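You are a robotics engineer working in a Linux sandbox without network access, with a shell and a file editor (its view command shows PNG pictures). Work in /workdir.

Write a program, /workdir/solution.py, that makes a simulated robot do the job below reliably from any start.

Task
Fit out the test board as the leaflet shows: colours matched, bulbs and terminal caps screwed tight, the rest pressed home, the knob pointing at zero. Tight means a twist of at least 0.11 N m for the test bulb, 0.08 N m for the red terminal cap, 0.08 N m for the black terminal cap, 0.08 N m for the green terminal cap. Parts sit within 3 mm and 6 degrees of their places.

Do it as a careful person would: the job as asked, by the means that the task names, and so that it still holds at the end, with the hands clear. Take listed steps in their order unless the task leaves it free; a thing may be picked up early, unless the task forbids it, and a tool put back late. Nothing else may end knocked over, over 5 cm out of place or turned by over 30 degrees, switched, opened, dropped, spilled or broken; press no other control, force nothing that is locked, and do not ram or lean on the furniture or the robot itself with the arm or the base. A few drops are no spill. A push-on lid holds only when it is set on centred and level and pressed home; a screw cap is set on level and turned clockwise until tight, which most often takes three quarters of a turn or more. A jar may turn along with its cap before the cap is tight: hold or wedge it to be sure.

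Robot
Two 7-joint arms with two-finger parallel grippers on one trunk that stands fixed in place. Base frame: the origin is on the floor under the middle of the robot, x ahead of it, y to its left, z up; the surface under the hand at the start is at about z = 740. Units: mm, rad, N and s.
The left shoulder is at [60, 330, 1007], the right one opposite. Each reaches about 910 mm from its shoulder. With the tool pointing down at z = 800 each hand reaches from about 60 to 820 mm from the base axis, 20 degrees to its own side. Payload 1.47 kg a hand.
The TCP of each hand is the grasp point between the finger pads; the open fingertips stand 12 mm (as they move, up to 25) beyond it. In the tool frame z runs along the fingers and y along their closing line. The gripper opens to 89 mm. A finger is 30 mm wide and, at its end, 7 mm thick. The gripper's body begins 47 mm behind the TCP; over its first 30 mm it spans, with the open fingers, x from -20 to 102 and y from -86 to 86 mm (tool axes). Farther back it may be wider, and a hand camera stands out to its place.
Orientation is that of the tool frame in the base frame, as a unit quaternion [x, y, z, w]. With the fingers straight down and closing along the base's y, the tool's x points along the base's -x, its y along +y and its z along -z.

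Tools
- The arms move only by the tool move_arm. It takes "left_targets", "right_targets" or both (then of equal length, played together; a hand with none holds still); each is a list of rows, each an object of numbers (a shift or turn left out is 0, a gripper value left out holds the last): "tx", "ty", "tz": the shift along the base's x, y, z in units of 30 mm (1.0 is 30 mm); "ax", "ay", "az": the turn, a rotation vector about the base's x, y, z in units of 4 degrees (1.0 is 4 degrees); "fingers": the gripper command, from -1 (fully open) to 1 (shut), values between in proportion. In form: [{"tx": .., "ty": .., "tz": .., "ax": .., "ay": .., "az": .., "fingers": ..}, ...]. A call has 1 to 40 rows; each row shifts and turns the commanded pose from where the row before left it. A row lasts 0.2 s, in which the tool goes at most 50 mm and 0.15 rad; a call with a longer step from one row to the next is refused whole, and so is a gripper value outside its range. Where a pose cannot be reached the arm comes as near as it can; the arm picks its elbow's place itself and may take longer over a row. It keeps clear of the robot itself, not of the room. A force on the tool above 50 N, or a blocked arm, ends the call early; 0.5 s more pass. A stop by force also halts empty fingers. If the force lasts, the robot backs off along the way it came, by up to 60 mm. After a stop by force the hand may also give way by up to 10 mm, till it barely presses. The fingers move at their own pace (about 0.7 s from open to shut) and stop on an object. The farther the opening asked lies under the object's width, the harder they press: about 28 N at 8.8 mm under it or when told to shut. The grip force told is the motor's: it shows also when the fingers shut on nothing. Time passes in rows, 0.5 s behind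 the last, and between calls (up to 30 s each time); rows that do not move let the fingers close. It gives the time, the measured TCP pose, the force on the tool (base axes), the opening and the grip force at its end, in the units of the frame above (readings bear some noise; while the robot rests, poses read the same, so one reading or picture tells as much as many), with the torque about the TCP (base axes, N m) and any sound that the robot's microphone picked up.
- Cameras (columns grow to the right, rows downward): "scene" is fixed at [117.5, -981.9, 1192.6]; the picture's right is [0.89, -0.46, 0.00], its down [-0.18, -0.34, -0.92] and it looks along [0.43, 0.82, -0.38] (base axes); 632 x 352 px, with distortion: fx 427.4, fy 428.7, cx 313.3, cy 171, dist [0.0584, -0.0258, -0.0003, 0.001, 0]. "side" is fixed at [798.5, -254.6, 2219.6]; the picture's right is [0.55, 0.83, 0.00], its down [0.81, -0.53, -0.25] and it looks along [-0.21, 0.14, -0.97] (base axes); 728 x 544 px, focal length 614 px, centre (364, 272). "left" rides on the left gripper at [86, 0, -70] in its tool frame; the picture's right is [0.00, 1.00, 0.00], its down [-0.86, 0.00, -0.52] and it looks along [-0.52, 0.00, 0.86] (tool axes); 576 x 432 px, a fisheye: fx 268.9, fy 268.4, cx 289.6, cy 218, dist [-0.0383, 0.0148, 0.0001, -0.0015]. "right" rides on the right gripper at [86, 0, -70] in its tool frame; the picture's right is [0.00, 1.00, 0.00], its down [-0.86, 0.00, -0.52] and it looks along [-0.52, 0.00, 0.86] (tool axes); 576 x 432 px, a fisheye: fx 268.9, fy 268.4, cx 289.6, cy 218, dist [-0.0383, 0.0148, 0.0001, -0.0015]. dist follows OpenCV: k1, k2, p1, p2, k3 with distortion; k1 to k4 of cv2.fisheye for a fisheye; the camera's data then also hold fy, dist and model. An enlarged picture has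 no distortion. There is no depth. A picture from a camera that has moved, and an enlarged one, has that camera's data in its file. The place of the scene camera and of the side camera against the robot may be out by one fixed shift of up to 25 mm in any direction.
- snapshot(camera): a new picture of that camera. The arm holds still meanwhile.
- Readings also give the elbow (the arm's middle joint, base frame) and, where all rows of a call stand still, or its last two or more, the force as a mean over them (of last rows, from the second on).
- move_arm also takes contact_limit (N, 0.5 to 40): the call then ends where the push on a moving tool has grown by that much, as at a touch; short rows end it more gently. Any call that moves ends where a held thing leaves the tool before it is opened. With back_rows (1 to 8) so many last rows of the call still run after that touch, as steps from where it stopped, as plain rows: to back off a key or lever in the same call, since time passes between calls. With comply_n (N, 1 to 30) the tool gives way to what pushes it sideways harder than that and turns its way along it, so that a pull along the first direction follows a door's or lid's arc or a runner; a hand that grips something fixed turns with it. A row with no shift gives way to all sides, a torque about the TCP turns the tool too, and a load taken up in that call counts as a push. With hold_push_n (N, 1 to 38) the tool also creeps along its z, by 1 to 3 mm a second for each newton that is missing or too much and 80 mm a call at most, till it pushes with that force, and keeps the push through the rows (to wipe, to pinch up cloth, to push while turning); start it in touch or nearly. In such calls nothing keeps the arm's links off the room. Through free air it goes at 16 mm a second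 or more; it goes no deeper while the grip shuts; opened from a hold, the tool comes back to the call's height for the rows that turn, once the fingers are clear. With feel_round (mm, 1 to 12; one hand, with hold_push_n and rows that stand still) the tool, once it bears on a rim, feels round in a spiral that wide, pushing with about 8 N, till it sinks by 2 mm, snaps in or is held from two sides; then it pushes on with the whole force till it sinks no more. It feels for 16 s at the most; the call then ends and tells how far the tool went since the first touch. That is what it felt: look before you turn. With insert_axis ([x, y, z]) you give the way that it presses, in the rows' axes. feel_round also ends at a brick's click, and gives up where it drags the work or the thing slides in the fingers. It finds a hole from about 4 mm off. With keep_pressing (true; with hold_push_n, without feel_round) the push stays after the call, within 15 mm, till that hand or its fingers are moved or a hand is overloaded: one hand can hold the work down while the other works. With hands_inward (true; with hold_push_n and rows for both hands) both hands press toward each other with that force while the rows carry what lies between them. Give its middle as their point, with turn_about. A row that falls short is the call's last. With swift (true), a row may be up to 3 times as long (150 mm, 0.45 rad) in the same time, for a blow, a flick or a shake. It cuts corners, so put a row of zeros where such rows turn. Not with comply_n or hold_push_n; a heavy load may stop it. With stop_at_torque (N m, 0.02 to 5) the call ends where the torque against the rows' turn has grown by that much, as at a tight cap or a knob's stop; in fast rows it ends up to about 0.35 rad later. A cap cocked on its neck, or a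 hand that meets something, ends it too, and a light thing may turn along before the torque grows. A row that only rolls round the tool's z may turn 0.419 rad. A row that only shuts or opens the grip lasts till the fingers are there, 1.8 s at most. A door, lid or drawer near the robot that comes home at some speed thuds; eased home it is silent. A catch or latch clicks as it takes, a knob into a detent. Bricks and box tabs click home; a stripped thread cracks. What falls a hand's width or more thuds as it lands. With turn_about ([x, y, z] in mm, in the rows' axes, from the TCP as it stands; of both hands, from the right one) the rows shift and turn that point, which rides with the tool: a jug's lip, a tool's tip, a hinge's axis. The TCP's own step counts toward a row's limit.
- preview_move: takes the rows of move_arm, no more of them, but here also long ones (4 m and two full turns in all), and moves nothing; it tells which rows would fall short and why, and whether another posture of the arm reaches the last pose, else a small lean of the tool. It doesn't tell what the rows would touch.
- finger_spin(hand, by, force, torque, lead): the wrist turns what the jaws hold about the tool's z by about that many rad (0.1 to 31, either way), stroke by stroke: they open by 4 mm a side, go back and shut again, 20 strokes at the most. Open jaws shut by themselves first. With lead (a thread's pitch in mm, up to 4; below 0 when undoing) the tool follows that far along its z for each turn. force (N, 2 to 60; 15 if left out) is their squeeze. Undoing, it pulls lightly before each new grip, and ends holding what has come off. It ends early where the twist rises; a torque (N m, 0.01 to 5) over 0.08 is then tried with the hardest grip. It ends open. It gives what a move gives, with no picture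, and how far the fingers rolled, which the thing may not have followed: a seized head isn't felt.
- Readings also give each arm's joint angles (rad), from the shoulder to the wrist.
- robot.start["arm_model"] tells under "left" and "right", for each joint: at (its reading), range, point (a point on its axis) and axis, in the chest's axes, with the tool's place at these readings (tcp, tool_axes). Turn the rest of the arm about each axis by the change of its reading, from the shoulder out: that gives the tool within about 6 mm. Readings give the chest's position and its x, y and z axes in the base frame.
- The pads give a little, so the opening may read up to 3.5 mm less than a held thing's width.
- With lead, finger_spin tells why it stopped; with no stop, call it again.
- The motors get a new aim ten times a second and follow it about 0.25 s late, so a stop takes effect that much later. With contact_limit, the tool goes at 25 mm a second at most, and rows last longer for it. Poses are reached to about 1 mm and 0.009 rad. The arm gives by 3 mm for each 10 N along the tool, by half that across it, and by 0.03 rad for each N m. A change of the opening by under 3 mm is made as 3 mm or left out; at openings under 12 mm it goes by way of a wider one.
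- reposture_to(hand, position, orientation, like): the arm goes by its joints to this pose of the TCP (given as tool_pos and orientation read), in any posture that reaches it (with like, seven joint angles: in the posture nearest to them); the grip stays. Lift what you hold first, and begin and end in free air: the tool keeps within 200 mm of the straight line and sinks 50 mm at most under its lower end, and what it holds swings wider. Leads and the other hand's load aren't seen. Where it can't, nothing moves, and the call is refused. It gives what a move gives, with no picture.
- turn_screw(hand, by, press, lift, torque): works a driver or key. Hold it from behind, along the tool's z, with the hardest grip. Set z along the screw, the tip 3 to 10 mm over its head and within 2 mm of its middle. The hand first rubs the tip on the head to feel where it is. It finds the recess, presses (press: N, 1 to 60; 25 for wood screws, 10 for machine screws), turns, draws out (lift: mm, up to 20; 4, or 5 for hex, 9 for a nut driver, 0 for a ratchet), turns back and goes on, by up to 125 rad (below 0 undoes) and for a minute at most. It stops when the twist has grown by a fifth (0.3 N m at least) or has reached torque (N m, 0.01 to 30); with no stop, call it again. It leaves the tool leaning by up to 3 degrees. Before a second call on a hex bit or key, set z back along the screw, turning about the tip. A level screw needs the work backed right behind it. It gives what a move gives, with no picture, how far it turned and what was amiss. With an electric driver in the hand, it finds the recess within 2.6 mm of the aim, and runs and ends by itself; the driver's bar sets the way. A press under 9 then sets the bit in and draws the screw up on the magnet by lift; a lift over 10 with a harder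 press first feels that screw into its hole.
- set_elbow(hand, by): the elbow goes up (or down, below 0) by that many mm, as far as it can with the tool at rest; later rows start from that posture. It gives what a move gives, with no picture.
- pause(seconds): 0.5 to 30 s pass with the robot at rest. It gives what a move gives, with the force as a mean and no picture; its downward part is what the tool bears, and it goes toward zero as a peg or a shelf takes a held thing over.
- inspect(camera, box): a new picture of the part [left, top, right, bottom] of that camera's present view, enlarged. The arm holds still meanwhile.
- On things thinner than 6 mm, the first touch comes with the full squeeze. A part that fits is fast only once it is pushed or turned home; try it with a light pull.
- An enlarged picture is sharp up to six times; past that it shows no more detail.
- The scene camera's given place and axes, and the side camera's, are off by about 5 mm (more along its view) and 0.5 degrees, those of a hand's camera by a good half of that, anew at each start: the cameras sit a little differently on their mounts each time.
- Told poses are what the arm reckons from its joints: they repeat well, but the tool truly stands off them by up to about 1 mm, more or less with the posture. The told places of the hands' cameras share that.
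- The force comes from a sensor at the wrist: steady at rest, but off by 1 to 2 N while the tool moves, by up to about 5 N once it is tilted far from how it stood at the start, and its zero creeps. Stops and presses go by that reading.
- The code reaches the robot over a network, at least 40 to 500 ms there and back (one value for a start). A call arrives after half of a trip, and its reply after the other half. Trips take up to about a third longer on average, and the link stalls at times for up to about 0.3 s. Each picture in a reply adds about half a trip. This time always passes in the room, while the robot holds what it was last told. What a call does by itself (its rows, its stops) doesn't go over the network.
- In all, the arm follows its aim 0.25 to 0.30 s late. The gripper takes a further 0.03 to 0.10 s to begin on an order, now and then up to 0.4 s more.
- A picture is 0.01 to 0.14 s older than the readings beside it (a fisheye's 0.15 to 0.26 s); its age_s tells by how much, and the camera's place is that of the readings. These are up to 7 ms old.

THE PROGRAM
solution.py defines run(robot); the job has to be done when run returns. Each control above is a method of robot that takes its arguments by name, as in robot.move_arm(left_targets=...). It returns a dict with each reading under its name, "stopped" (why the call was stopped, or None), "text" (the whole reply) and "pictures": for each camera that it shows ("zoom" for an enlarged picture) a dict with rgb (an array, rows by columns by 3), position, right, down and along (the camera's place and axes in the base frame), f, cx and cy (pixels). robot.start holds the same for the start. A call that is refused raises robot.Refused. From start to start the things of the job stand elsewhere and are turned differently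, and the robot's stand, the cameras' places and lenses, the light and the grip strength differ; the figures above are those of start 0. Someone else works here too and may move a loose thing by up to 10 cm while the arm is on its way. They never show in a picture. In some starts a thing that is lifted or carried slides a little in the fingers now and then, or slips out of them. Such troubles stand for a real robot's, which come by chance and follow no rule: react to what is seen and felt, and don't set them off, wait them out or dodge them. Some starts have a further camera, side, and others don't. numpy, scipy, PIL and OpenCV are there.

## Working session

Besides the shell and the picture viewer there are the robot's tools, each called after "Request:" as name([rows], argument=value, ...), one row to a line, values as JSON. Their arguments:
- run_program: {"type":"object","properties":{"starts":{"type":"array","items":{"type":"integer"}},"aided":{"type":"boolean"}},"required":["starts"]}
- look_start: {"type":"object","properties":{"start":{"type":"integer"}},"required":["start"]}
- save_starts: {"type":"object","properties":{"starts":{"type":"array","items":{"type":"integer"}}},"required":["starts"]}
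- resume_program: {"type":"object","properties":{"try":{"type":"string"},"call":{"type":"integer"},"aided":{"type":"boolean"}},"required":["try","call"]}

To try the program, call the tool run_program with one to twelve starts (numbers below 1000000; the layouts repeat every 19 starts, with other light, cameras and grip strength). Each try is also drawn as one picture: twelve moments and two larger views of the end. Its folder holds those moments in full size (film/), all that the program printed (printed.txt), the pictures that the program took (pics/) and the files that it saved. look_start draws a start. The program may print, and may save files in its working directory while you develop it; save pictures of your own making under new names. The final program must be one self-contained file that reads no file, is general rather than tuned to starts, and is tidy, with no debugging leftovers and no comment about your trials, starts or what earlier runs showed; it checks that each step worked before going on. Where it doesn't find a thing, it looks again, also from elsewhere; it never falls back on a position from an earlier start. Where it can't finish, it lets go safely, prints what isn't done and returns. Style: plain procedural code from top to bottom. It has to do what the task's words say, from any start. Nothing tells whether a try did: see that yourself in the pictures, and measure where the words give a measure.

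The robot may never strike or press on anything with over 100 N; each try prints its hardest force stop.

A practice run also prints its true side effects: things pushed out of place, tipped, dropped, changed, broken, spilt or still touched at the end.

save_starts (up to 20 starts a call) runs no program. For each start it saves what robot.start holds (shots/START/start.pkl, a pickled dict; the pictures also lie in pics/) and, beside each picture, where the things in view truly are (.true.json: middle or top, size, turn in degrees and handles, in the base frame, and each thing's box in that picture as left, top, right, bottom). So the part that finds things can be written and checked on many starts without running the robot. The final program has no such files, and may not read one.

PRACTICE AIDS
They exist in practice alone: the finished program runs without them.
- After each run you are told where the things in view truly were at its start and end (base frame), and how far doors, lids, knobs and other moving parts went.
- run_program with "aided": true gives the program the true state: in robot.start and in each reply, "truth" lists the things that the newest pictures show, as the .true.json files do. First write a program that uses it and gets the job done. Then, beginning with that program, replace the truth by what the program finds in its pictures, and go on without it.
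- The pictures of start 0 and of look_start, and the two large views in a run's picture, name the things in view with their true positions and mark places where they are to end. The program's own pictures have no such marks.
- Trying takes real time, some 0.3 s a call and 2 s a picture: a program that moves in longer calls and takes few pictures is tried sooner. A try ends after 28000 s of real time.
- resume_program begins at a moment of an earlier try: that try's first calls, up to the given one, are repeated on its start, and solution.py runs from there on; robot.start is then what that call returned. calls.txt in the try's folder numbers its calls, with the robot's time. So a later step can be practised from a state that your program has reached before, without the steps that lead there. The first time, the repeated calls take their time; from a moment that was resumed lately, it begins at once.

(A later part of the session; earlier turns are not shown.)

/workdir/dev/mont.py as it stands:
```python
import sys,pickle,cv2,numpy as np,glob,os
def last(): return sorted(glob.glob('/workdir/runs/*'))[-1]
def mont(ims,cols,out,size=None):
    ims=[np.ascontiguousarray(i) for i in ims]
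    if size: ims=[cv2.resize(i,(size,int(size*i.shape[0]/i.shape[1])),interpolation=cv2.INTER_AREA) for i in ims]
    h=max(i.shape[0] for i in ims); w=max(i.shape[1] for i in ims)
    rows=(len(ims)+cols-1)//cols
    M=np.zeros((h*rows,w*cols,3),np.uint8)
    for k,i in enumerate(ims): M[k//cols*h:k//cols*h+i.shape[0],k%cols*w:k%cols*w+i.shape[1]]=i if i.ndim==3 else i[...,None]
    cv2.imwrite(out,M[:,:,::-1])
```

```bash
cd /workdir && cat dev/src/i_work.py
```

```text
# ---------------------------------------------------------------- keeping track of the parts

def missing_kinds():
    return [kind for kind in KINDS
            for _ in range(sum(k is kind for k, _ in STEPS) - sum(part.kind is kind for part in world.parts))]


def forget(part):
    world.parts = [other for other in world.parts if other is not part]
    world.held = {hand: None if held is part else held for hand, held in world.held.items()}
    redraw()


def lose(part, spot, why):
    """Gives up what is known of a part; the surroundings of the spot will be looked at next."""
    forget(part)
    world.to_look_at.append(np.r_[spot[:2], world.table])
    raise Setback("the " + part.kind.name + " " + why)


def take_stock(views):
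    """Brings the list of loose parts up to date with new views."""
    views = [view for view in views if view is not None]
    for part in loose_parts():
        showing = views_of([view for view in views if shows(view, middle(part), part.kind.radius)], middle(part), 0)
        if len(showing) > 1:
            place, fit = settle(part, showing)
            log("  stock", part.kind.name, middle(part), part.fit, fit, apart(place, part.pose))  #DBG
            if fit < 0.7 * min(part.fit, 1) or np.linalg.norm(apply(place, part.kind.middle) - middle(part)) > 5:
                forget(part)
    world.parts += detect(views, missing_kinds(), world.parts)
    redraw()


def look_round(spot, hands=HANDS):
    """Looks at a spot from three sides; again more aslant, where less gleams, if a part is still missing."""
    for slant in (0.25, 0.75):
        take_stock([look(spot, 190, 330, slant * side - Z, hands) for side in (Y, -Y, -X)])
        if not missing_kinds():
            return


def survey_again():
    world.survey_due, views = False, survey()
    map_fixtures(views)
    take_stock(views)


# ---------------------------------------------------------------- picking up and laying down

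def withdraw(hand, vector):
    """Moves a hand straight out of a tight spot. After a push the arm may need to be told twice."""
    goal = shift(vector) @ tool(hand)
    if straight(hand, goal, 15) is None and not close(tool(hand), goal, 4, 5):
        straight(hand, goal, 15)


def shuts_on(hand, width, askew=False):
    """Shuts the fingers. Gives whether they hold something of this width, or less if it was askew between them."""
    return (8 if askew else width - 4.5) < set_fingers(hand, 0) < width + 2.5


def take(hand, part, own, grip_pose, use):
    """Notes that a hand, meant to be at grip_pose, has shut on a part whose pose was own; the pads centre it."""
    off = apply(inverse(tool(hand)), grip_pose[:3, 3]) * [1, 0, 1]
    part.grip[hand] = shift(off) @ inverse(grip_pose) @ own
    part.pose, part.use, part.width = None, use, opening(hand)
    world.held[hand] = part
    redraw()


def check_held(hand):
    part = world.held[hand]
    if opening(hand) < min(part.width - 6, 5):
        lose(part, tool(hand)[:3, 3], "slipped out of the fingers")


def along_pads(grip, measured, pivot, ball):
    """Of a measured change of grip, only what the pads allow: a slide, a swivel, and for a ball a tilt toward them."""
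    slide = (apply(measured @ inverse(grip), pivot) - pivot) * [1, 0, 1]
    return small_move(np.r_[pivot + slide, np.degrees(twist(grip, measured)) * [ball, 1, 0]]) @ shift(-pivot) @ grip


def centre_view(view, kind, own, axes):
    """Shifts a view's camera along the closing line, the y of the axes, till it shows a part between the pads."""
    seen = refine(kind, own, [(view, np.eye(4))], axes, (2, 1.5, 2.5, 0.7, 3, 0.7))[0]
    view.told = shift((apply(own, kind.middle) - apply(seen, kind.middle)) @ axes[:3, 1] * axes[:3, 1]) @ view.told


def check_grip(hand, cameras):
    """Measures how a part sits in a hand with the cameras of these hands. One alone only tells of a clear slide."""
    part, place, both = world.held[hand], tool(hand), len(cameras) > 1
    kind, grip, ball = part.kind, part.grip[hand], part.kind is BULB and part.use == "axial"
    views = [photo(camera, apply(place @ grip, kind.middle), kind.radius + 12) for camera in cameras]
    check_held(hand)
    points, sights = apply(grip, kind.points), [(view, place) for view in views]
    pinched = points[(np.abs(points[:, 0]) < 15) & (points[:, 2] < tip(part.width))]
    pivot = apply(grip, BULB.waists[0] * Z) if ball else pinched.mean(0) if len(pinched) else tip(part.width) * Z
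    down = unit(-place[2, :3] * [1, 0, 1] + 0.01 * Z)
    axes = frame(np.cross(Y, down), down, pivot * [1, 0, 1])
    for view in views if both else ():
        centre_view(view, kind, place @ grip, place @ axes)
    measured, fit = refine(kind, grip, sights, axes, (2 if both else 0.4, 0.5, 2.5, 0.7, 3, 0.7))
    if fit < 0.9:
        wider = refine(kind, grip, sights, axes, (5 if both else 1, 0.5, 6, 1 + 7 * ball, 12, 1 + 7 * ball))
        measured, fit = wider if wider[1] > fit + 0.08 else (measured, fit)
    if not both:
        measured = along_pads(grip, measured, axes[:3, 3], ball)
    elif kind.family == "capacitor":
        doubt = 7 if part.use == "axial" and part.shown else np.inf
        measured = inverse(place) @ find_pins(kind, place @ measured, views, doubt)
    if kind.family in ("cap", "knob"):
        measured = inverse(place) @ find_bore(kind, place @ measured, views)
    change = apply(measured, kind.bottom * Z) - apply(grip, kind.bottom * Z)
    slid = np.linalg.norm(change) > 2 or measured[:3, 2] @ grip[:3, 2] < np.cos(np.radians(6))
    log("  grip", kind.name, hand, len(cameras), "fit", fit, "foot moved", change, "turned", np.degrees(twist(grip, measured)), "SLID" * bool(slid))  #DBG
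    event("grip", kind=kind.name, views=[v.number for v in views], before=tool(hand) @ grip, pose=tool(hand) @ measured, fit=fit)  #DBG
    clear = fit > (0.42 if kind is BULB else 0.5) and part.use != "rough"
    if clear and (both or slid):
        part.grip[hand] = measured
    if both and not clear or part.grip[hand][:3, 2] @ grip[:3, 2] < np.cos(np.radians(35)):
        part.use = "carry" if clear else "rough"
        raise Setback("the " + kind.name + " is not held as it should be")
    if kind is KNOB and part.use == "axial":
        part.grip[hand] = inverse(place) @ aim_pointer(place @ part.grip[hand], views[0])


def recognise(part, view):
    """Checks in a close view that a part lies where it was, and corrects its pose."""
    place, fit = examine(part, [view])
    log("  hover", part.kind.name, "fit", part.fit, fit, "moved", apply(place, part.kind.middle) - middle(part), np.degrees(twist(part.pose, place)))  #DBG
    event("hover", kind=part.kind.name, views=[view.number], before=part.pose, pose=place, fit=fit)  #DBG
    if fit < 0.55:
        lose(part, middle(part), "is not where it was")
    part.pose = place


def on_its_pins(part):
    return part.kind.family == "capacitor" and part.pose[2, 2] > 0.7 and not on_board(part.pose[:3, 3])


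def in_a_rack(part):
    return on_its_pins(part) and bool(world.racks) and part.pose[2, 3] > world.table + 13


def work_loose(hand, gap):
    """Rocks a gripped part under a pull, leaning it to and fro. Gives whether it comes free.

    The fingers creep up the part, so they grip afresh now and then, too quickly for it to sink back.
    """
    unladen, ahead = force_on(hand)[2], tool(hand)[:3, 0]
    rocking = np.outer([1, 0, 0, -1, -1, 0, 0, 1] * 3, 12 * tool(hand)[:3, 1])
    for _ in range(6):
        if nudge(hand, 5 * Z, 5 * Z, *rocking) or nudge(hand, 14 * ahead, *rocking) or nudge(hand, 4 * Z - 10 * ahead):
            return False
        log("  rocked", tool(hand)[:3, 3], force_on(hand), tool(OTHER[hand])[:3, 3], force_on(OTHER[hand]))  #DBG
        if force_on(hand)[2] > unladen - 2:
            return True
        nudge(hand, *[-2 * Z - 0.8 * ahead] * 5)
        set_fingers(hand, gap)
        if nudge(hand, -4 * Z) or not shuts_on(hand, world.held[hand].width):
            return False
    return False


def pick_up(grasp, stuck=False):
    """Grips a part and lifts it. Gives whether it came; one that stays stuck is let go again."""
    part, hand, planned = grasp.part, grasp.hand, squared(grasp.part)
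    log("PICK", part.kind.name, hand, grasp.use, middle(part), "cost", float(grasp.cost), "z", (planned @ grasp.tool)[:3, 2], "w", float(grasp.width), float(grasp.gap))  #DBG
    redraw()
    try:
        travel(hand, planned @ grasp.tool @ shift(-STANDOFF * Z), grasp.gap)
        recognise(part, photo(hand, middle(part), part.kind.radius + 20))
    except Setback:
        world.failed_grasps.append(planned @ grasp.tool)
        raise
    place = part.pose @ facing(part.kind, part.pose, planned[:3, 0]) @ grasp.tool
    redraw([part])
    room = finger_room(place, grasp.width)
    if not close(place, planned @ grasp.tool, *((1.5, 2.5) if room is None else (15, 15))):
        raise Setback("the " + part.kind.name + " has to be taken otherwise")
    gap = grasp.gap if room is None else room[1]
    if abs(gap - opening(hand)) > 2:
        set_fingers(hand, gap)
    unladen, own, spot, part.shown = force_on(hand)[2], part.pose, middle(part), False
    if approach(hand, place, place[:3, 2]) < 2.5 and shuts_on(hand, grasp.width, grasp.use == "rough"):
        take(hand, part, own, place, grasp.use)
        if stuck and not work_loose(hand, gap):
            let_go(hand, gap, own)
            withdraw(hand, STANDOFF * Z)
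            return False
        withdraw(hand, 60 * Z)
        check_held(hand)
        if force_on(hand)[2] > unladen - 6 and tool(hand)[2, 3] > place[2, 3] + 40:
            return True
        approach(hand, place, -Z)
    world.failed_grasps.append(place)
    set_fingers(hand, gap)
    withdraw(hand, -STANDOFF * place[:3, 2])
    lose(part, spot, "could not be picked up")


def fresh_grasp(old):
    """The best grasp with which the same hand can pull at a part, after a new look at it."""
    look_round(middle(old.part), [old.hand])
    for part in filter(in_a_rack, loose_parts(old.part.kind)):
        redraw([part])
        grasp = pulling_grasp(old.hand, part)
        redraw()
        if grasp is not None:
            return grasp
    raise Setback("the " + old.part.kind.name + " has to be taken otherwise")


def bear_down(hand, force):
    """Lets a hand that is in touch bear down till it reads this force."""
    inward = unit((SHOULDER[hand] - tool(hand)[:3, 3]) * [1, 1, 0])
    for _ in range(10):
        missing = min(force - force_on(hand)[2], 7)
        if missing > 1.5:
            nudge(hand, missing * (GIVE_OUT * inward - GIVE_UP * Z))


def pull_out(grasp):
    """Picks up a part that sticks in a rack while the other hand holds the rack down."""
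    grasp = fresh_grasp(grasp)
    name, hand, place = grasp.part.kind.name, OTHER[grasp.hand], steadying(grasp)
    log("HOLD", None if place is None else place[:3, 2:].T, middle(grasp.part))  #DBG
    if place is None:
        world.failed_grasps.append(squared(grasp.part) @ grasp.tool)
        raise Setback("the rack of the " + name + " cannot be held")
    travel(hand, shift(STANDOFF * Z) @ place, 0)
    unladen = force_on(hand)[2]
    try:
        approach(hand, shift(-5 * Z) @ place, -Z, slowly=9)
        for _ in range(4):
            bear_down(hand, unladen + 31)
            if not close(tool(hand), place, 25, 10):
                break
            grasp = fresh_grasp(grasp)
            if pick_up(grasp, stuck=True):
                return
        raise Setback("the " + name + " did not come free")
    finally:
        withdraw(hand, (STANDOFF + 25) * Z)


def drag(grasp):
    """Presses lightly on a part with the shut fingertips and slides it over the table."""
    part, hand = grasp.part, grasp.hand
    log("DRAG", part.kind.name, hand, middle(part), grasp.way, grasp.place[:3, 2])  #DBG
    redraw()
    travel(hand, shift(STANDOFF * Z) @ grasp.place, 0)
    if 1 < approach(hand, shift(-5 * Z) @ grasp.place, -Z, limit=3, slowly=9) < 9:
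        follow(hand, between(tool(hand), shift(grasp.way) @ tool(hand), 2.5), hold_push_n=4)
    withdraw(hand, STANDOFF * Z)
    lose(part, middle(part), "had to be dragged free")


def let_go(hand, gap, own):
    """Opens a hand; its part then has the given pose."""
    world.held[hand].pose, world.held[hand] = own, None
    set_fingers(hand, gap)
    redraw()


def put_down(hand):
    """Lays a hand's part on the bare table, where it is easy to take again."""
    part = world.held[hand]
    check_grip(hand, [hand])
    holding = part.kind, hand, part.grip[hand], part.width, tool(hand)[:3, 3]
    steady = None if part.setbacks > 4 or part.use == "rough" else better_place(*holding)
    own = any_place(*holding) if steady is None else steady
    log("PUT", part.kind.name, hand, own[:3, 3], "z", (own @ inverse(part.grip[hand]))[:3, 2])  #DBG
    doubt = 2 * part.kind.radius * (part.use == "rough")
    travel(hand, shift((55 + doubt / 2) * Z) @ own @ inverse(part.grip[hand]))
    check_grip(hand, [hand])
    now, wanted = (apply(there, part.kind.corners)[:, 2].min() for there in (tool(hand) @ part.grip[hand], own))
    place = shift((wanted - now - 2) * Z) @ tool(hand)
    # A part that has swivelled in the fingers touches early, but gives way at a second touch.
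    down = any(approach(hand, place, -Z, limit=4, slowly=7) < short for short in (10, 10, 10, 10 + doubt))
    check_held(hand)
    if not down:
        withdraw(hand, 50 * Z)
        part.use = "rough"
        world.to_look_at.append(np.r_[apply(own, part.kind.middle)[:2], world.table])
        raise Setback("something is in the way of the " + part.kind.name)
    let_go(hand, part.width + 16, own)
    withdraw(hand, 20 * Z - 40 * place[:3, 2])
    if steady is None:
        lose(part, middle(part), "had to be left to find its own rest")


# ---------------------------------------------------------------- from hand to hand

MEETING_SPOTS = box(range(350, 640, 40), range(-400, 401, 50), (110, 145, 180))  # heights over the table


def presented(giver):
    """A held part's pose in its hand, rolled so that its x points where the hand that holds it sideways is."""
    part, grip = world.held[giver], world.held[giver].grip[giver]
    return grip @ (facing(part.kind, grip, -Z, 90) if part.use == "side" else facing(part.kind, grip, X))


def receiving(giver):
    """The tool pose and opening with which the other hand takes a part, clear of the giver's fingers."""
    part, own = world.held[giver], presented(giver)
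    pads = apply(inverse(own), pad_points(round(part.width)))
    taken = pads[np.abs(pads[:, 0]) < 18, 2]
    if part.use != "axial":
        tips = shift(taken.max(initial=part.kind.hold - 2.5) * Z + 2.5 * Z) @ FROM_ABOVE
    else:
        tips = shift(taken.min(initial=part.kind.shank + 2.5) * Z - 17.5 * Z) @ SIDEWAYS @ shift(4.4 * Z)
    grip, width = gripped(part.kind, inverse(part.grip[giver]) @ own @ tips)
    return tool(giver) @ part.grip[giver] @ inverse(grip), width


def hazard(kind, spot):
< truncated lines 322-330 >
...ast hazardous place that both get to with ease."""
    kind, use, here = world.held[giver].kind, world.held[giver].use, tool(giver)[:3, 3]
    across = SIDE[OTHER[giver] if use == "axial" else giver] * Y
    own = frame(X + Z, -across, 45 * Z) if use == "foot" else frame(Z + across, Z - across)
    giving = own @ inverse(presented(giver))
    places = {giver: giving, OTHER[giver]: giving @ inverse(tool(giver)) @ receiving(giver)[0]}

    def cost(spot):
        on_the_way = [hazard(kind, point) for point in np.linspace(here, spot, 6)]
        return np.mean(on_the_way) + on_the_way[-1] / 2 + np.linalg.norm(spot - here) / 6000

    def easy(hand, place):
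        return free(apply(place, hand_points(round(OPEN))), 40) and (effort(hand, place, 80) or np.inf) < 7

    for spot in sorted(MEETING_SPOTS + world.table * Z, key=cost):
        if all(easy(hand, shift(spot) @ place) for hand, place in places.items()):
            log("  meeting", spot, float(hazard(kind, spot)), [round(effort(h, shift(spot) @ p, 80), 1) for h, p in places.items()])  #DBG
            return shift(spot) @ giving
    raise Setback("there is no place for the hands to meet")


def present(giver):
    """Brings both hands together, at right angles or face to face, and measures the grip with both cameras."""
    travel(giver, meeting(giver))
    check_held(giver)
    place, width = receiving(giver)
    travel(OTHER[giver], place @ shift(-80 * Z), max(width + 18, 40))
    check_grip(giver, [giver, OTHER[giver]])
    world.held[giver].shown = True


def hand_over(giver):
    """Passes a part from a hand that holds it by the shank to one that takes it from the top, or back."""
    part, taker = world.held[giver], OTHER[giver]
    log("PASS", part.kind.name, giver, part.use)  #DBG
    present(giver)
    place, width = receiving(giver)
    own, given_width = tool(giver) @ part.grip[giver], part.width
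    if width < 8 or approach(taker, place, place[:3, 2]) > 2.5 or not shuts_on(taker, width):
        set_fingers(taker, width + 18)
        withdraw(taker, -80 * place[:3, 2])
        raise Setback("the " + part.kind.name + " could not be passed on")
    take(taker, part, own, place, "side" if part.use == "axial" else "axial")
    let_go(giver, given_width + 20, None)
    withdraw(giver, -70 * tool(giver)[:3, 2])
    check_grip(taker, [taker, giver])


# ---------------------------------------------------------------- setting parts in

PITCH = {"bulb": 3.6, "cap": 1.0}
TWIST = {"bulb": 0.15, "cap": 0.12}
LEAST_ROLL = 12.0  # rad; a thread that gets tight sooner is cocked
HEIGHT_DOUBT = 4.0  # by which a height felt with an arm may be out
PUSH = {"fuse": 24, "capacitor": 24, "link": 12, "knob": 8, "lens": 6, "bulb": 5, "cap": 5}  # with the part in the grip
GIVE_UP, GIVE_OUT = 0.85, 0.27  # mm by which an arm gives for each newton that it bears


def height_over(hand, seat):
    return (tool(hand) @ world.held[hand].grip[hand] - seat)[2, 3]


def force_on(hand):
    return np.array(world.readings[hand + "_ft_force"])


def nudge(hand, *vectors, **options):
    """Shifts a hand's aim by one step after the other. Returns why it was stopped, or None."""
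    rows = [dict(zip(("tx", "ty", "tz"), (vector / 30).tolist())) for vector in vectors]
    return call("move_arm", **{hand + "_targets": rows + [{}, {}]}, **options)["stopped"]


def snapped():
    """Whether something has snapped in, and has not popped out again."""
    return [sound for sound in world.sounds if sound in ("snap", "pop")][-1:] == ["snap"]


def sink(hand, goal, force, pinned=False):
    """Pushes a hand down step by step till it is as low as a point, bears with this force or something snaps.

    The hand keeps over the point till it first bears, and from then on gives way sideways, unless it is pinned.
    """
    zero, aim = force_on(hand), tool(hand)[:3, 3]
    inward = unit((SHOULDER[hand] - goal) * [1, 1, 0])
    push, lean, guided, world.sounds = 0 * Z, 0.0, False, []
    for _ in range(24):
        bearing, miss = pinned or push[2] > 1.5, goal - tool(hand)[:3, 3]
        guided = not pinned and (guided or bearing)
        stride = min(4 if bearing else 2.5, GIVE_UP * (force + 2 - push[2]))
        more_lean = bearing * GIVE_OUT * (push[2] + stride / GIVE_UP) - lean
        aside = more_lean * inward + (0.2 * push * bearing + 0.7 * miss * (not guided)) * [1, 1, 0]
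        if nudge(hand, aside - stride * Z) if push[2] < 26 else nudge(hand, aside, hold_push_n=min(push[2] + 8, 38)):
            return  # stopped, and so eased already
        aim, lean, push = aim + aside - stride * Z, lean + more_lean, force_on(hand) - zero
        log("     sink", float(stride), tool(hand)[:3, 3] - goal, "F", push, world.sounds)  #DBG
        if push[2] > force or tool(hand)[2, 3] < goal[2] or snapped():
            break
    nudge(hand, np.clip(tool(hand)[:3, 3] - aim, -15, 42))
    log("     eased", tool(hand)[:3, 3] - goal, "F", force_on(hand) - zero, world.sounds)  #DBG


def lead_in(hand, seat):
    """Sets a held part into its seat, feeling for the way if it must. Gives whether it sits there."""
    part = world.held[hand]
    kind, place = part.kind, at_seat(hand, part.grip[hand], seat)
    well_in = kind.rim - (4 if kind.family in PITCH else 2.5)
    if approach(hand, shift((kind.rim + 3) * Z) @ place, -Z) > 5:
        return False
    log("  over", (tool(hand) - place)[:3, 3])  #DBG
    sink(hand, place[:3, 3] - 2.5 * Z, min(PUSH[kind.family], 12))
    if not snapped() and height_over(hand, seat) > (kind.rim - 1 if kind.family == "capacitor" else well_in):
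        nudge(hand, 0 * Z, hold_push_n=10, feel_round=3 if kind.small or part.setbacks else 2, insert_axis=[0, 0, -1])
        log("  felt", (tool(hand) - place)[:3, 3], world.sounds)  #DBG
    if not snapped() and PUSH[kind.family] > 12 and height_over(hand, seat) < kind.rim - 0.6:
        sink(hand, np.r_[tool(hand)[:2, 3], place[2, 3] - 2.5], PUSH[kind.family])
    if snapped():
        return True
    check_grip(hand, [hand])
    height, own = height_over(hand, seat), tool(hand) @ part.grip[hand]
    log("  sits", float(height), apart(tool(hand) @ part.grip[hand], shift(height * Z) @ seat))  #DBG
    return height < well_in and close(own, shift(height * Z) @ seat, 4.5, 4 if kind is KNOB else 8)


def downward(hand, spot):
    """The tool pose at a spot with the fingers down, rolled as the hand is now."""
    return leaning(hand, spot) @ frame(tool(hand)[:3, 0], -Z, spot)


def touch_top(hand, kind, seat):
    """Feels for a part's top with the shut fingertips. Gives by how much it stands higher than when it is home."""
    on_top = downward(hand, seat[:3, 3] + (kind.top + tip(0) + 0.4) * Z)
    straight(hand, shift((kind.rim + 6) * Z) @ on_top, 15)
    set_fingers(hand, 0)
    approach(hand, shift(-7 * Z) @ on_top, -Z, limit=4, slowly=kind.rim + 8)
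    log("  touch at", float((tool(hand) - on_top)[2, 3]), world.sounds)  #DBG
    return (tool(hand) - on_top)[2, 3]


def press_home(hand, kind, seat):
    """Presses a part home unless it has snapped in already. Gives whether it is fast, and its height."""
    height = touch_top(hand, kind, seat)
    home = tool(hand)[:3, 3] - height * Z
    if not snapped() and height > -HEIGHT_DOUBT:
        sink(hand, home - HEIGHT_DOUBT * Z, 37.2, pinned=True)
        height = tool(hand)[2, 3] - home[2]
        if snapped() and height > HEIGHT_DOUBT:
            height = touch_top(hand, kind, seat)
    return snapped(), height


def screw_tight(hand, kind, seat):
    """Screws a part down, and off again if it seems cocked. Gives whether it is tight, and its height."""
    gap, pitch, rolled, tight = opening(hand), PITCH[kind.family], 0.0, False
    for _ in range(6):
        if not tight and rolled < 40:
            text = call("finger_spin", hand=hand, by=22, force=15, torque=TWIST[kind.family], lead=pitch)["text"]
            rolled += sum(map(float, re.findall(r"fingers rolled: (-?[\d.]+)", text)))
            tight = "rose to the torque" in text
    fast = tight and rolled > LEAST_ROLL
    if not fast:
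        call("finger_spin", hand=hand, by=-min(rolled + 4, 25), force=15, torque=0.3, lead=-pitch)
        set_fingers(hand, gap)
    return fast, touch_top(hand, kind, seat)


def turn_to_zero(hand, seat):
    """Turns the knob till its pointer is seen to stand at zero. Gives whether it does."""
    for _ in range(8):
        set_fingers(hand, 50)
        error = twist(aim_pointer(seat, photo(hand, apply(seat, KNOB.middle), KNOB.radius + 12)), seat)[2]
        log("  pointer off", float(np.degrees(error)))  #DBG
        if abs(error) < np.radians(3.5):
            return True
        place = downward(hand, apply(seat, (KNOB.hold + tip(32)) * Z))
        approach(hand, place, -Z)
        set_fingers(hand, 0)
        follow(hand, between(tool(hand), tool(hand) @ turn(Z, -np.degrees(error)), 5), stop_at_torque=0.2)
        set_fingers(hand, 50)
        withdraw(hand, 50 * Z)
    return False


def set_in(hand):
    """Brings a part held from the top to its seat and makes it fast there."""
    part = world.held[hand]
    kind = part.kind
    way = seating(kind, hand, part.grip[hand], part.width)
    if way is None:
        part.setbacks += 2
        raise Setback("the " + kind.name + " cannot be set in as it is held")
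    seat = way[1]
    log("SET", kind.name, hand, seat[:3, 3], "cost", float(way[0]))  #DBG
    rest(OTHER[hand])
    travel(hand, shift(45 * Z) @ at_seat(hand, part.grip[hand], seat))
    check_grip(hand, [hand])
    room = finger_room(at_seat(hand, part.grip[hand], seat), part.width)
    gap = part.width + 8 if room is None else room[1]
    if not lead_in(hand, seat):
        withdraw(hand, 45 * Z)
        part.shown = False
        raise Setback("the " + kind.name + " did not go in")
    on_axis = downward(hand, np.r_[(tool(hand) @ part.grip[hand])[:2, 3], tool(hand)[2, 3]])
    let_go(hand, gap, seat)
    if kind.family in PITCH:
        straight(hand, on_axis, 3)
    fast, height = (screw_tight if kind.family in PITCH else press_home)(hand, kind, seat)
    withdraw(hand, 40 * Z)
    if height < -HEIGHT_DOUBT:
        lose(part, seat[:3, 3], "is not in its seat")
    part.done = fast and height < HEIGHT_DOUBT
    if not part.done:
        part.pose = shift(height * Z) @ seat
        part.setbacks += 1
        raise Setback("the " + kind.name + " is not fast in its seat")
    if kind is KNOB and not turn_to_zero(hand, seat):
        world.not_done.append("the knob's pointer")
    set_fingers(hand, 60)  #DBG
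    view = photo(hand, middle(part), part.kind.radius + 15)  #DBG
    place, fit = refine(part.kind, seat, [(view, np.eye(4))], seat, (0.5, 0.5, 3, 1, 1, 2))  #DBG
    place = aim_pointer(place, view) if part.kind is KNOB else place  #DBG
    log("  seated", part.kind.name, fit, (place - seat)[:3, 3], np.degrees(twist(seat, place)))  #DBG
    event("seated", kind=part.kind.name, views=[view.number], before=seat, pose=place, fit=fit)  #DBG


# ---------------------------------------------------------------- the job

def holding_hand():
    return next((hand for hand in HANDS if world.held[hand] is not None), None)


def fetch(parts):
    """Picks up one of these like parts, or clears the way for that."""
    grasp = choose_grasp(parts)
    if grasp is None:
        lose(parts[0], middle(parts[0]), "cannot be reached")
    if in_a_rack(grasp.part):
        pull_out(grasp)
    elif grasp.use == "drag":
        drag(grasp)
    else:
        pick_up(grasp)


def advance(kind):
    """Takes the next step toward having a part of this kind in its seat. Gives whether it is there."""
    hand = holding_hand()
    if hand is not None:
        part = world.held[hand]
        check_held(hand)
        unwanted = part.kind is not kind or part.use in ("carry", "rough") or part.setbacks > 2
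        if unwanted and (part.use != "axial" or part.kind.small or part.setbacks > 4):
            put_down(hand)
            part.setbacks = 0
        elif unwanted or part.use != "axial":
            hand_over(hand)
        elif not part.shown and (part.kind.family == "capacitor" or part.setbacks > 0):
            present(hand)
        else:
            set_in(hand)
            return True
    elif world.to_look_at:
        look_round(world.to_look_at.pop())
    elif world.survey_due or not loose_parts(kind):
        survey_again()
    else:
        fetch(loose_parts(kind))
    return False


def make_safe():
    """Takes the next step toward laying down any capacitor that stands on its pins, where it may topple
    or work a rack out of place. Gives whether none stands."""
    standing = list(filter(on_its_pins, loose_parts()))
    if holding_hand() or world.to_look_at:
        return advance(None)
    if standing:
        world.survey_due = True
        fetch(standing[:1])
    return not standing


def bring_out():
    """Takes the next step toward having no part lie where others will wall it in. Gives whether none does."""
    if holding_hand() or world.to_look_at or world.survey_due:
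        return advance(None)
    part = next(filter(walled_in, loose_parts()), None)
    if part is not None:
        fetch([part])
    return part is None


def persist(step, *arguments):
    """Takes steps toward an aim until it is reached or too much has gone wrong. Gives whether it is reached."""
    setbacks, last_survey, world.failed_grasps = 0, world.surveys + 4, []
    for _ in range(80):
        try:
            if step(*arguments):
                return True
        except (Setback, ValueError) as setback:  # the second comes of a picture that offers nothing to fit
            print("Setback:", setback)
            log("SETBACK", setback, "" if isinstance(setback, Setback) else traceback.format_exc())  #DBG
            setbacks += 1
            world.survey_due |= setbacks % 4 == 0
            if holding_hand():
                world.held[holding_hand()].setbacks += 1
        if setbacks > 14 or world.surveys >= last_survey:
            break
    return False


def hands_clear():
    """Lays down whatever is still held and takes both hands away from the table."""
    for hand in HANDS * 3:
        try:
            if world.held[hand] is not None:
                put_down(hand)
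            rest(hand)
        except Setback as setback:
            print("Setback:", setback)
            if world.held[hand] is not None:
                world.held[hand].setbacks = 9


def run(robot):
    begin(robot)
    try:
        take_stock(get_bearings())
    except (Setback, ValueError) as setback:
        print("Nothing is done:", setback)
        return
    world.survey_due = bool(missing_kinds())
    persist(make_safe)
    persist(bring_out)
    while world.steps:
        if not persist(advance, world.steps[0][0]):
            world.not_done.append(world.steps[0][0].name)
        world.steps.pop(0)
    hands_clear()
    print("Not done: " + ", ".join(world.not_done) if world.not_done else "The board is fitted out.")
```

```bash
cd /workdir && cat dev/pc.py; ls runs/058_start396/pics | wc -l; ls runs/058_start396/film; awk '{printf "%s:%s:%s ", $1,int($2),substr($4,1,4)}' runs/058_start396/calls.txt | cut -c1-4500
```

```text
"""pictures by call number: pc.py RUN SIZE COLS FIRST LAST"""
import cv2,numpy as np,sys,glob,os
sys.path.insert(0,'/workdir/dev')
from mont import mont
run,size,cols,a,b=sys.argv[1],*map(int,sys.argv[2:6])
files=sorted(glob.glob(f'/workdir/runs/{run}/pics/*zoom.png'),key=lambda f:int(os.path.basename(f).split('_')[0]))
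calls=[int(l.split()[0]) for l in open(f'/workdir/runs/{run}/calls.txt') if 'inspect' in l]
ims=[]
for f,c in zip(files,calls):
    if a<=c<=b:
        im=cv2.imread(f)[:,:,::-1].copy(); cv2.putText(im,f'{c} ({os.path.basename(f)[:-9]})',(10,30),0,0.9,(255,255,0),2); ims.append(im)
mont(ims,cols,'/workdir/pics/a.png',size); print(len(ims))
554
00_0s.png
01_47s.png
02_86s.png
03_180s.png
04_298s.png
05_471s.png
06_723s.png
07_1007s.png
08_1238s.png
09_1525s.png
10_1781s.png
11_2187s.png
1:3:repo 2:5:move 3:7:repo 4:10:repo 5:10:insp 6:13:move 7:13:insp 8:15:move 9:15:insp 10:18:move 11:18:insp 12:20:move 13:20:insp 14:23:move 15:23:insp 16:25:repo 17:25:insp 18:28:move 19:28:insp 20:31:move 21:31:insp 22:33:move 23:33:insp 24:36:move 25:36:insp 26:39:move 27:39:insp 28:41:move 29:43:repo 30:43:insp 31:46:move 32:46:insp 33:49:move 34:49:insp 35:51:move 36:51:insp 37:54:move 38:54:insp 39:57:move 40:57:insp 41:59:repo 42:59:insp 43:62:move 44:62:insp 45:64:move 46:64:insp 47:67:move 48:67:insp 49:69:move 50:69:insp 51:72:move 52:72:insp 53:77:repo 54:79:repo 55:80:insp 56:82:repo 57:82:insp 58:85:repo 59:85:insp 60:89:repo 61:89:insp 62:93:repo 63:96:repo 64:96:insp 65:98:repo 66:98:insp 67:101:repo 68:101:insp 69:107:repo 70:107:insp 71:111:repo 72:142:move 73:145:repo 74:145:insp 75:150:move 76:152:move 77:154:move 78:158:repo 79:159:move 80:162:repo 81:163:insp 82:163:insp 83:169:move 84:171:move 85:172:move 86:174:move 87:175:insp 88:175:insp 89:177:repo 90:179:repo 91:179:insp 92:183:move 93:184:move 94:185:move 95:187:move 96:188:move 97:189:move 98:190:move 99:192:move 100:194:move 101:195:move 102:196:move 103:198:move 104:199:move 105:200:move 106:202:move 107:204:move 108:206:move 109:207:move 110:211:move 111:213:move 112:215:move 113:217:move 114:217:insp 115:222:move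 116:223:move 117:225:move 118:227:repo 119:229:repo 120:231:repo 121:232:repo 122:233:move 123:237:repo 124:237:insp 125:237:insp 126:242:move 127:244:move 128:245:move 129:247:move 130:248:insp 131:248:insp 132:251:repo 133:253:repo 134:253:insp 135:256:move 136:257:move 137:259:move 138:260:move 139:261:move 140:263:move 141:280:move 142:281:move 143:283:move 144:284:move 145:286:move 146:287:move 147:291:move 148:293:move 149:295:move 150:298:repo 151:298:insp 152:302:move 153:303:move 154:306:move 155:308:repo 156:309:move 157:311:repo 158:311:insp 159:311:insp 160:312:insp 161:315:repo 162:318:repo 163:320:repo 164:320:insp 165:324:move 166:325:move 167:326:move 168:327:move 169:328:move 170:330:move 171:331:move 172:334:move 173:334:insp 174:336:move 175:336:insp 176:338:repo 177:338:insp 178:342:repo 179:343:insp 180:345:move 181:348:repo 182:350:repo 183:352:move 184:352:insp 185:354:move 186:358:repo 187:361:repo 188:361:insp 189:366:move 190:369:repo 191:369:insp 192:373:move 193:375:move 194:377:move 195:377:insp 196:380:move 197:382:repo 198:382:insp 199:387:move 200:388:move 201:390:move 202:392:move 203:395:repo 204:398:repo 205:400:move 206:400:insp 207:402:move 208:404:repo 209:404:insp 210:406:move 211:406:insp 212:408:move 213:408:insp 214:423:move 215:427:repo 216:430:repo 217:430:insp 218:432:move 219:435:repo 220:438:repo 221:439:move 222:439:insp 223:442:move 224:446:repo 225:449:repo 226:449:insp 227:454:repo 228:455:insp 229:457:move 230:457:insp 231:460:move 232:461:insp 233:463:move 234:463:insp 235:466:move 236:466:insp 237:469:move 238:469:insp 239:471:repo 240:471:insp 241:474:move 242:474:insp 243:477:move 244:477:insp 245:479:move 246:479:insp 247:482:move 248:482:insp 249:485:move 250:485:insp 251:487:move 252:490:repo 253:490:insp 254:494:move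 255:494:insp 256:497:move 257:497:insp 258:499:move 259:499:insp 260:502:move 261:502:insp 262:505:move 263:505:insp 264:507:repo 265:507:insp 266:510:move 267:510:insp 268:513:move 269:513:insp 270:515:move 271:516:insp 272:518:move 273:519:insp 274:521:move 275:521:insp 276:533:move 277:536:repo 278:536:insp 279:542:move 280:543:move 281:545:move 282:547:repo 283:549:move 284:552:repo 285:552:insp 286:552:insp 287:557:move 288:559:move 289:561:move 290:563:move 291:563:insp 292:563:insp 293:566:repo 294:569:repo 295:569:insp 296:572:move 297:573:move 298:575:move 299:576:move 300:577:move 301:579:move 302:580:move 303:581:move 304:582:move 305:584:move 306:584:insp 307:585:move 308:586:move 309:650:fing 310:671:fing 311:672:move 312:674:move 313:679:move 314:681:move 315:683:repo 316:686:repo 317:687:move 318:690:repo 319:690:insp 320:693:move 321:693:insp 322:696:move 323:696:insp 324:698:move 325:698:insp 326:701:move 327:701:insp 328:704:move 329:704:insp 330:706:repo 331:706:insp 332:709:move 333:709:insp 334:712:move 335:712:insp 336:714:move 337:715:insp 338:717:move 339:718:insp 340:720:move 341:721:insp 342:723:move 343:725:move 344:727:repo 345:728:insp 346:730:move 347:730:insp 348:733:move 349:733:insp 350:736:move 351:736:insp 352:739:move 353:739:insp 354:742:move 355:742:insp 356:744:repo 357:744:insp 358:747:move 359:747:insp 360:750:mo
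```

```bash
cd /workdir && python3 dev/pc.py 058_start396 420 4 150 226
```

```text
21
```

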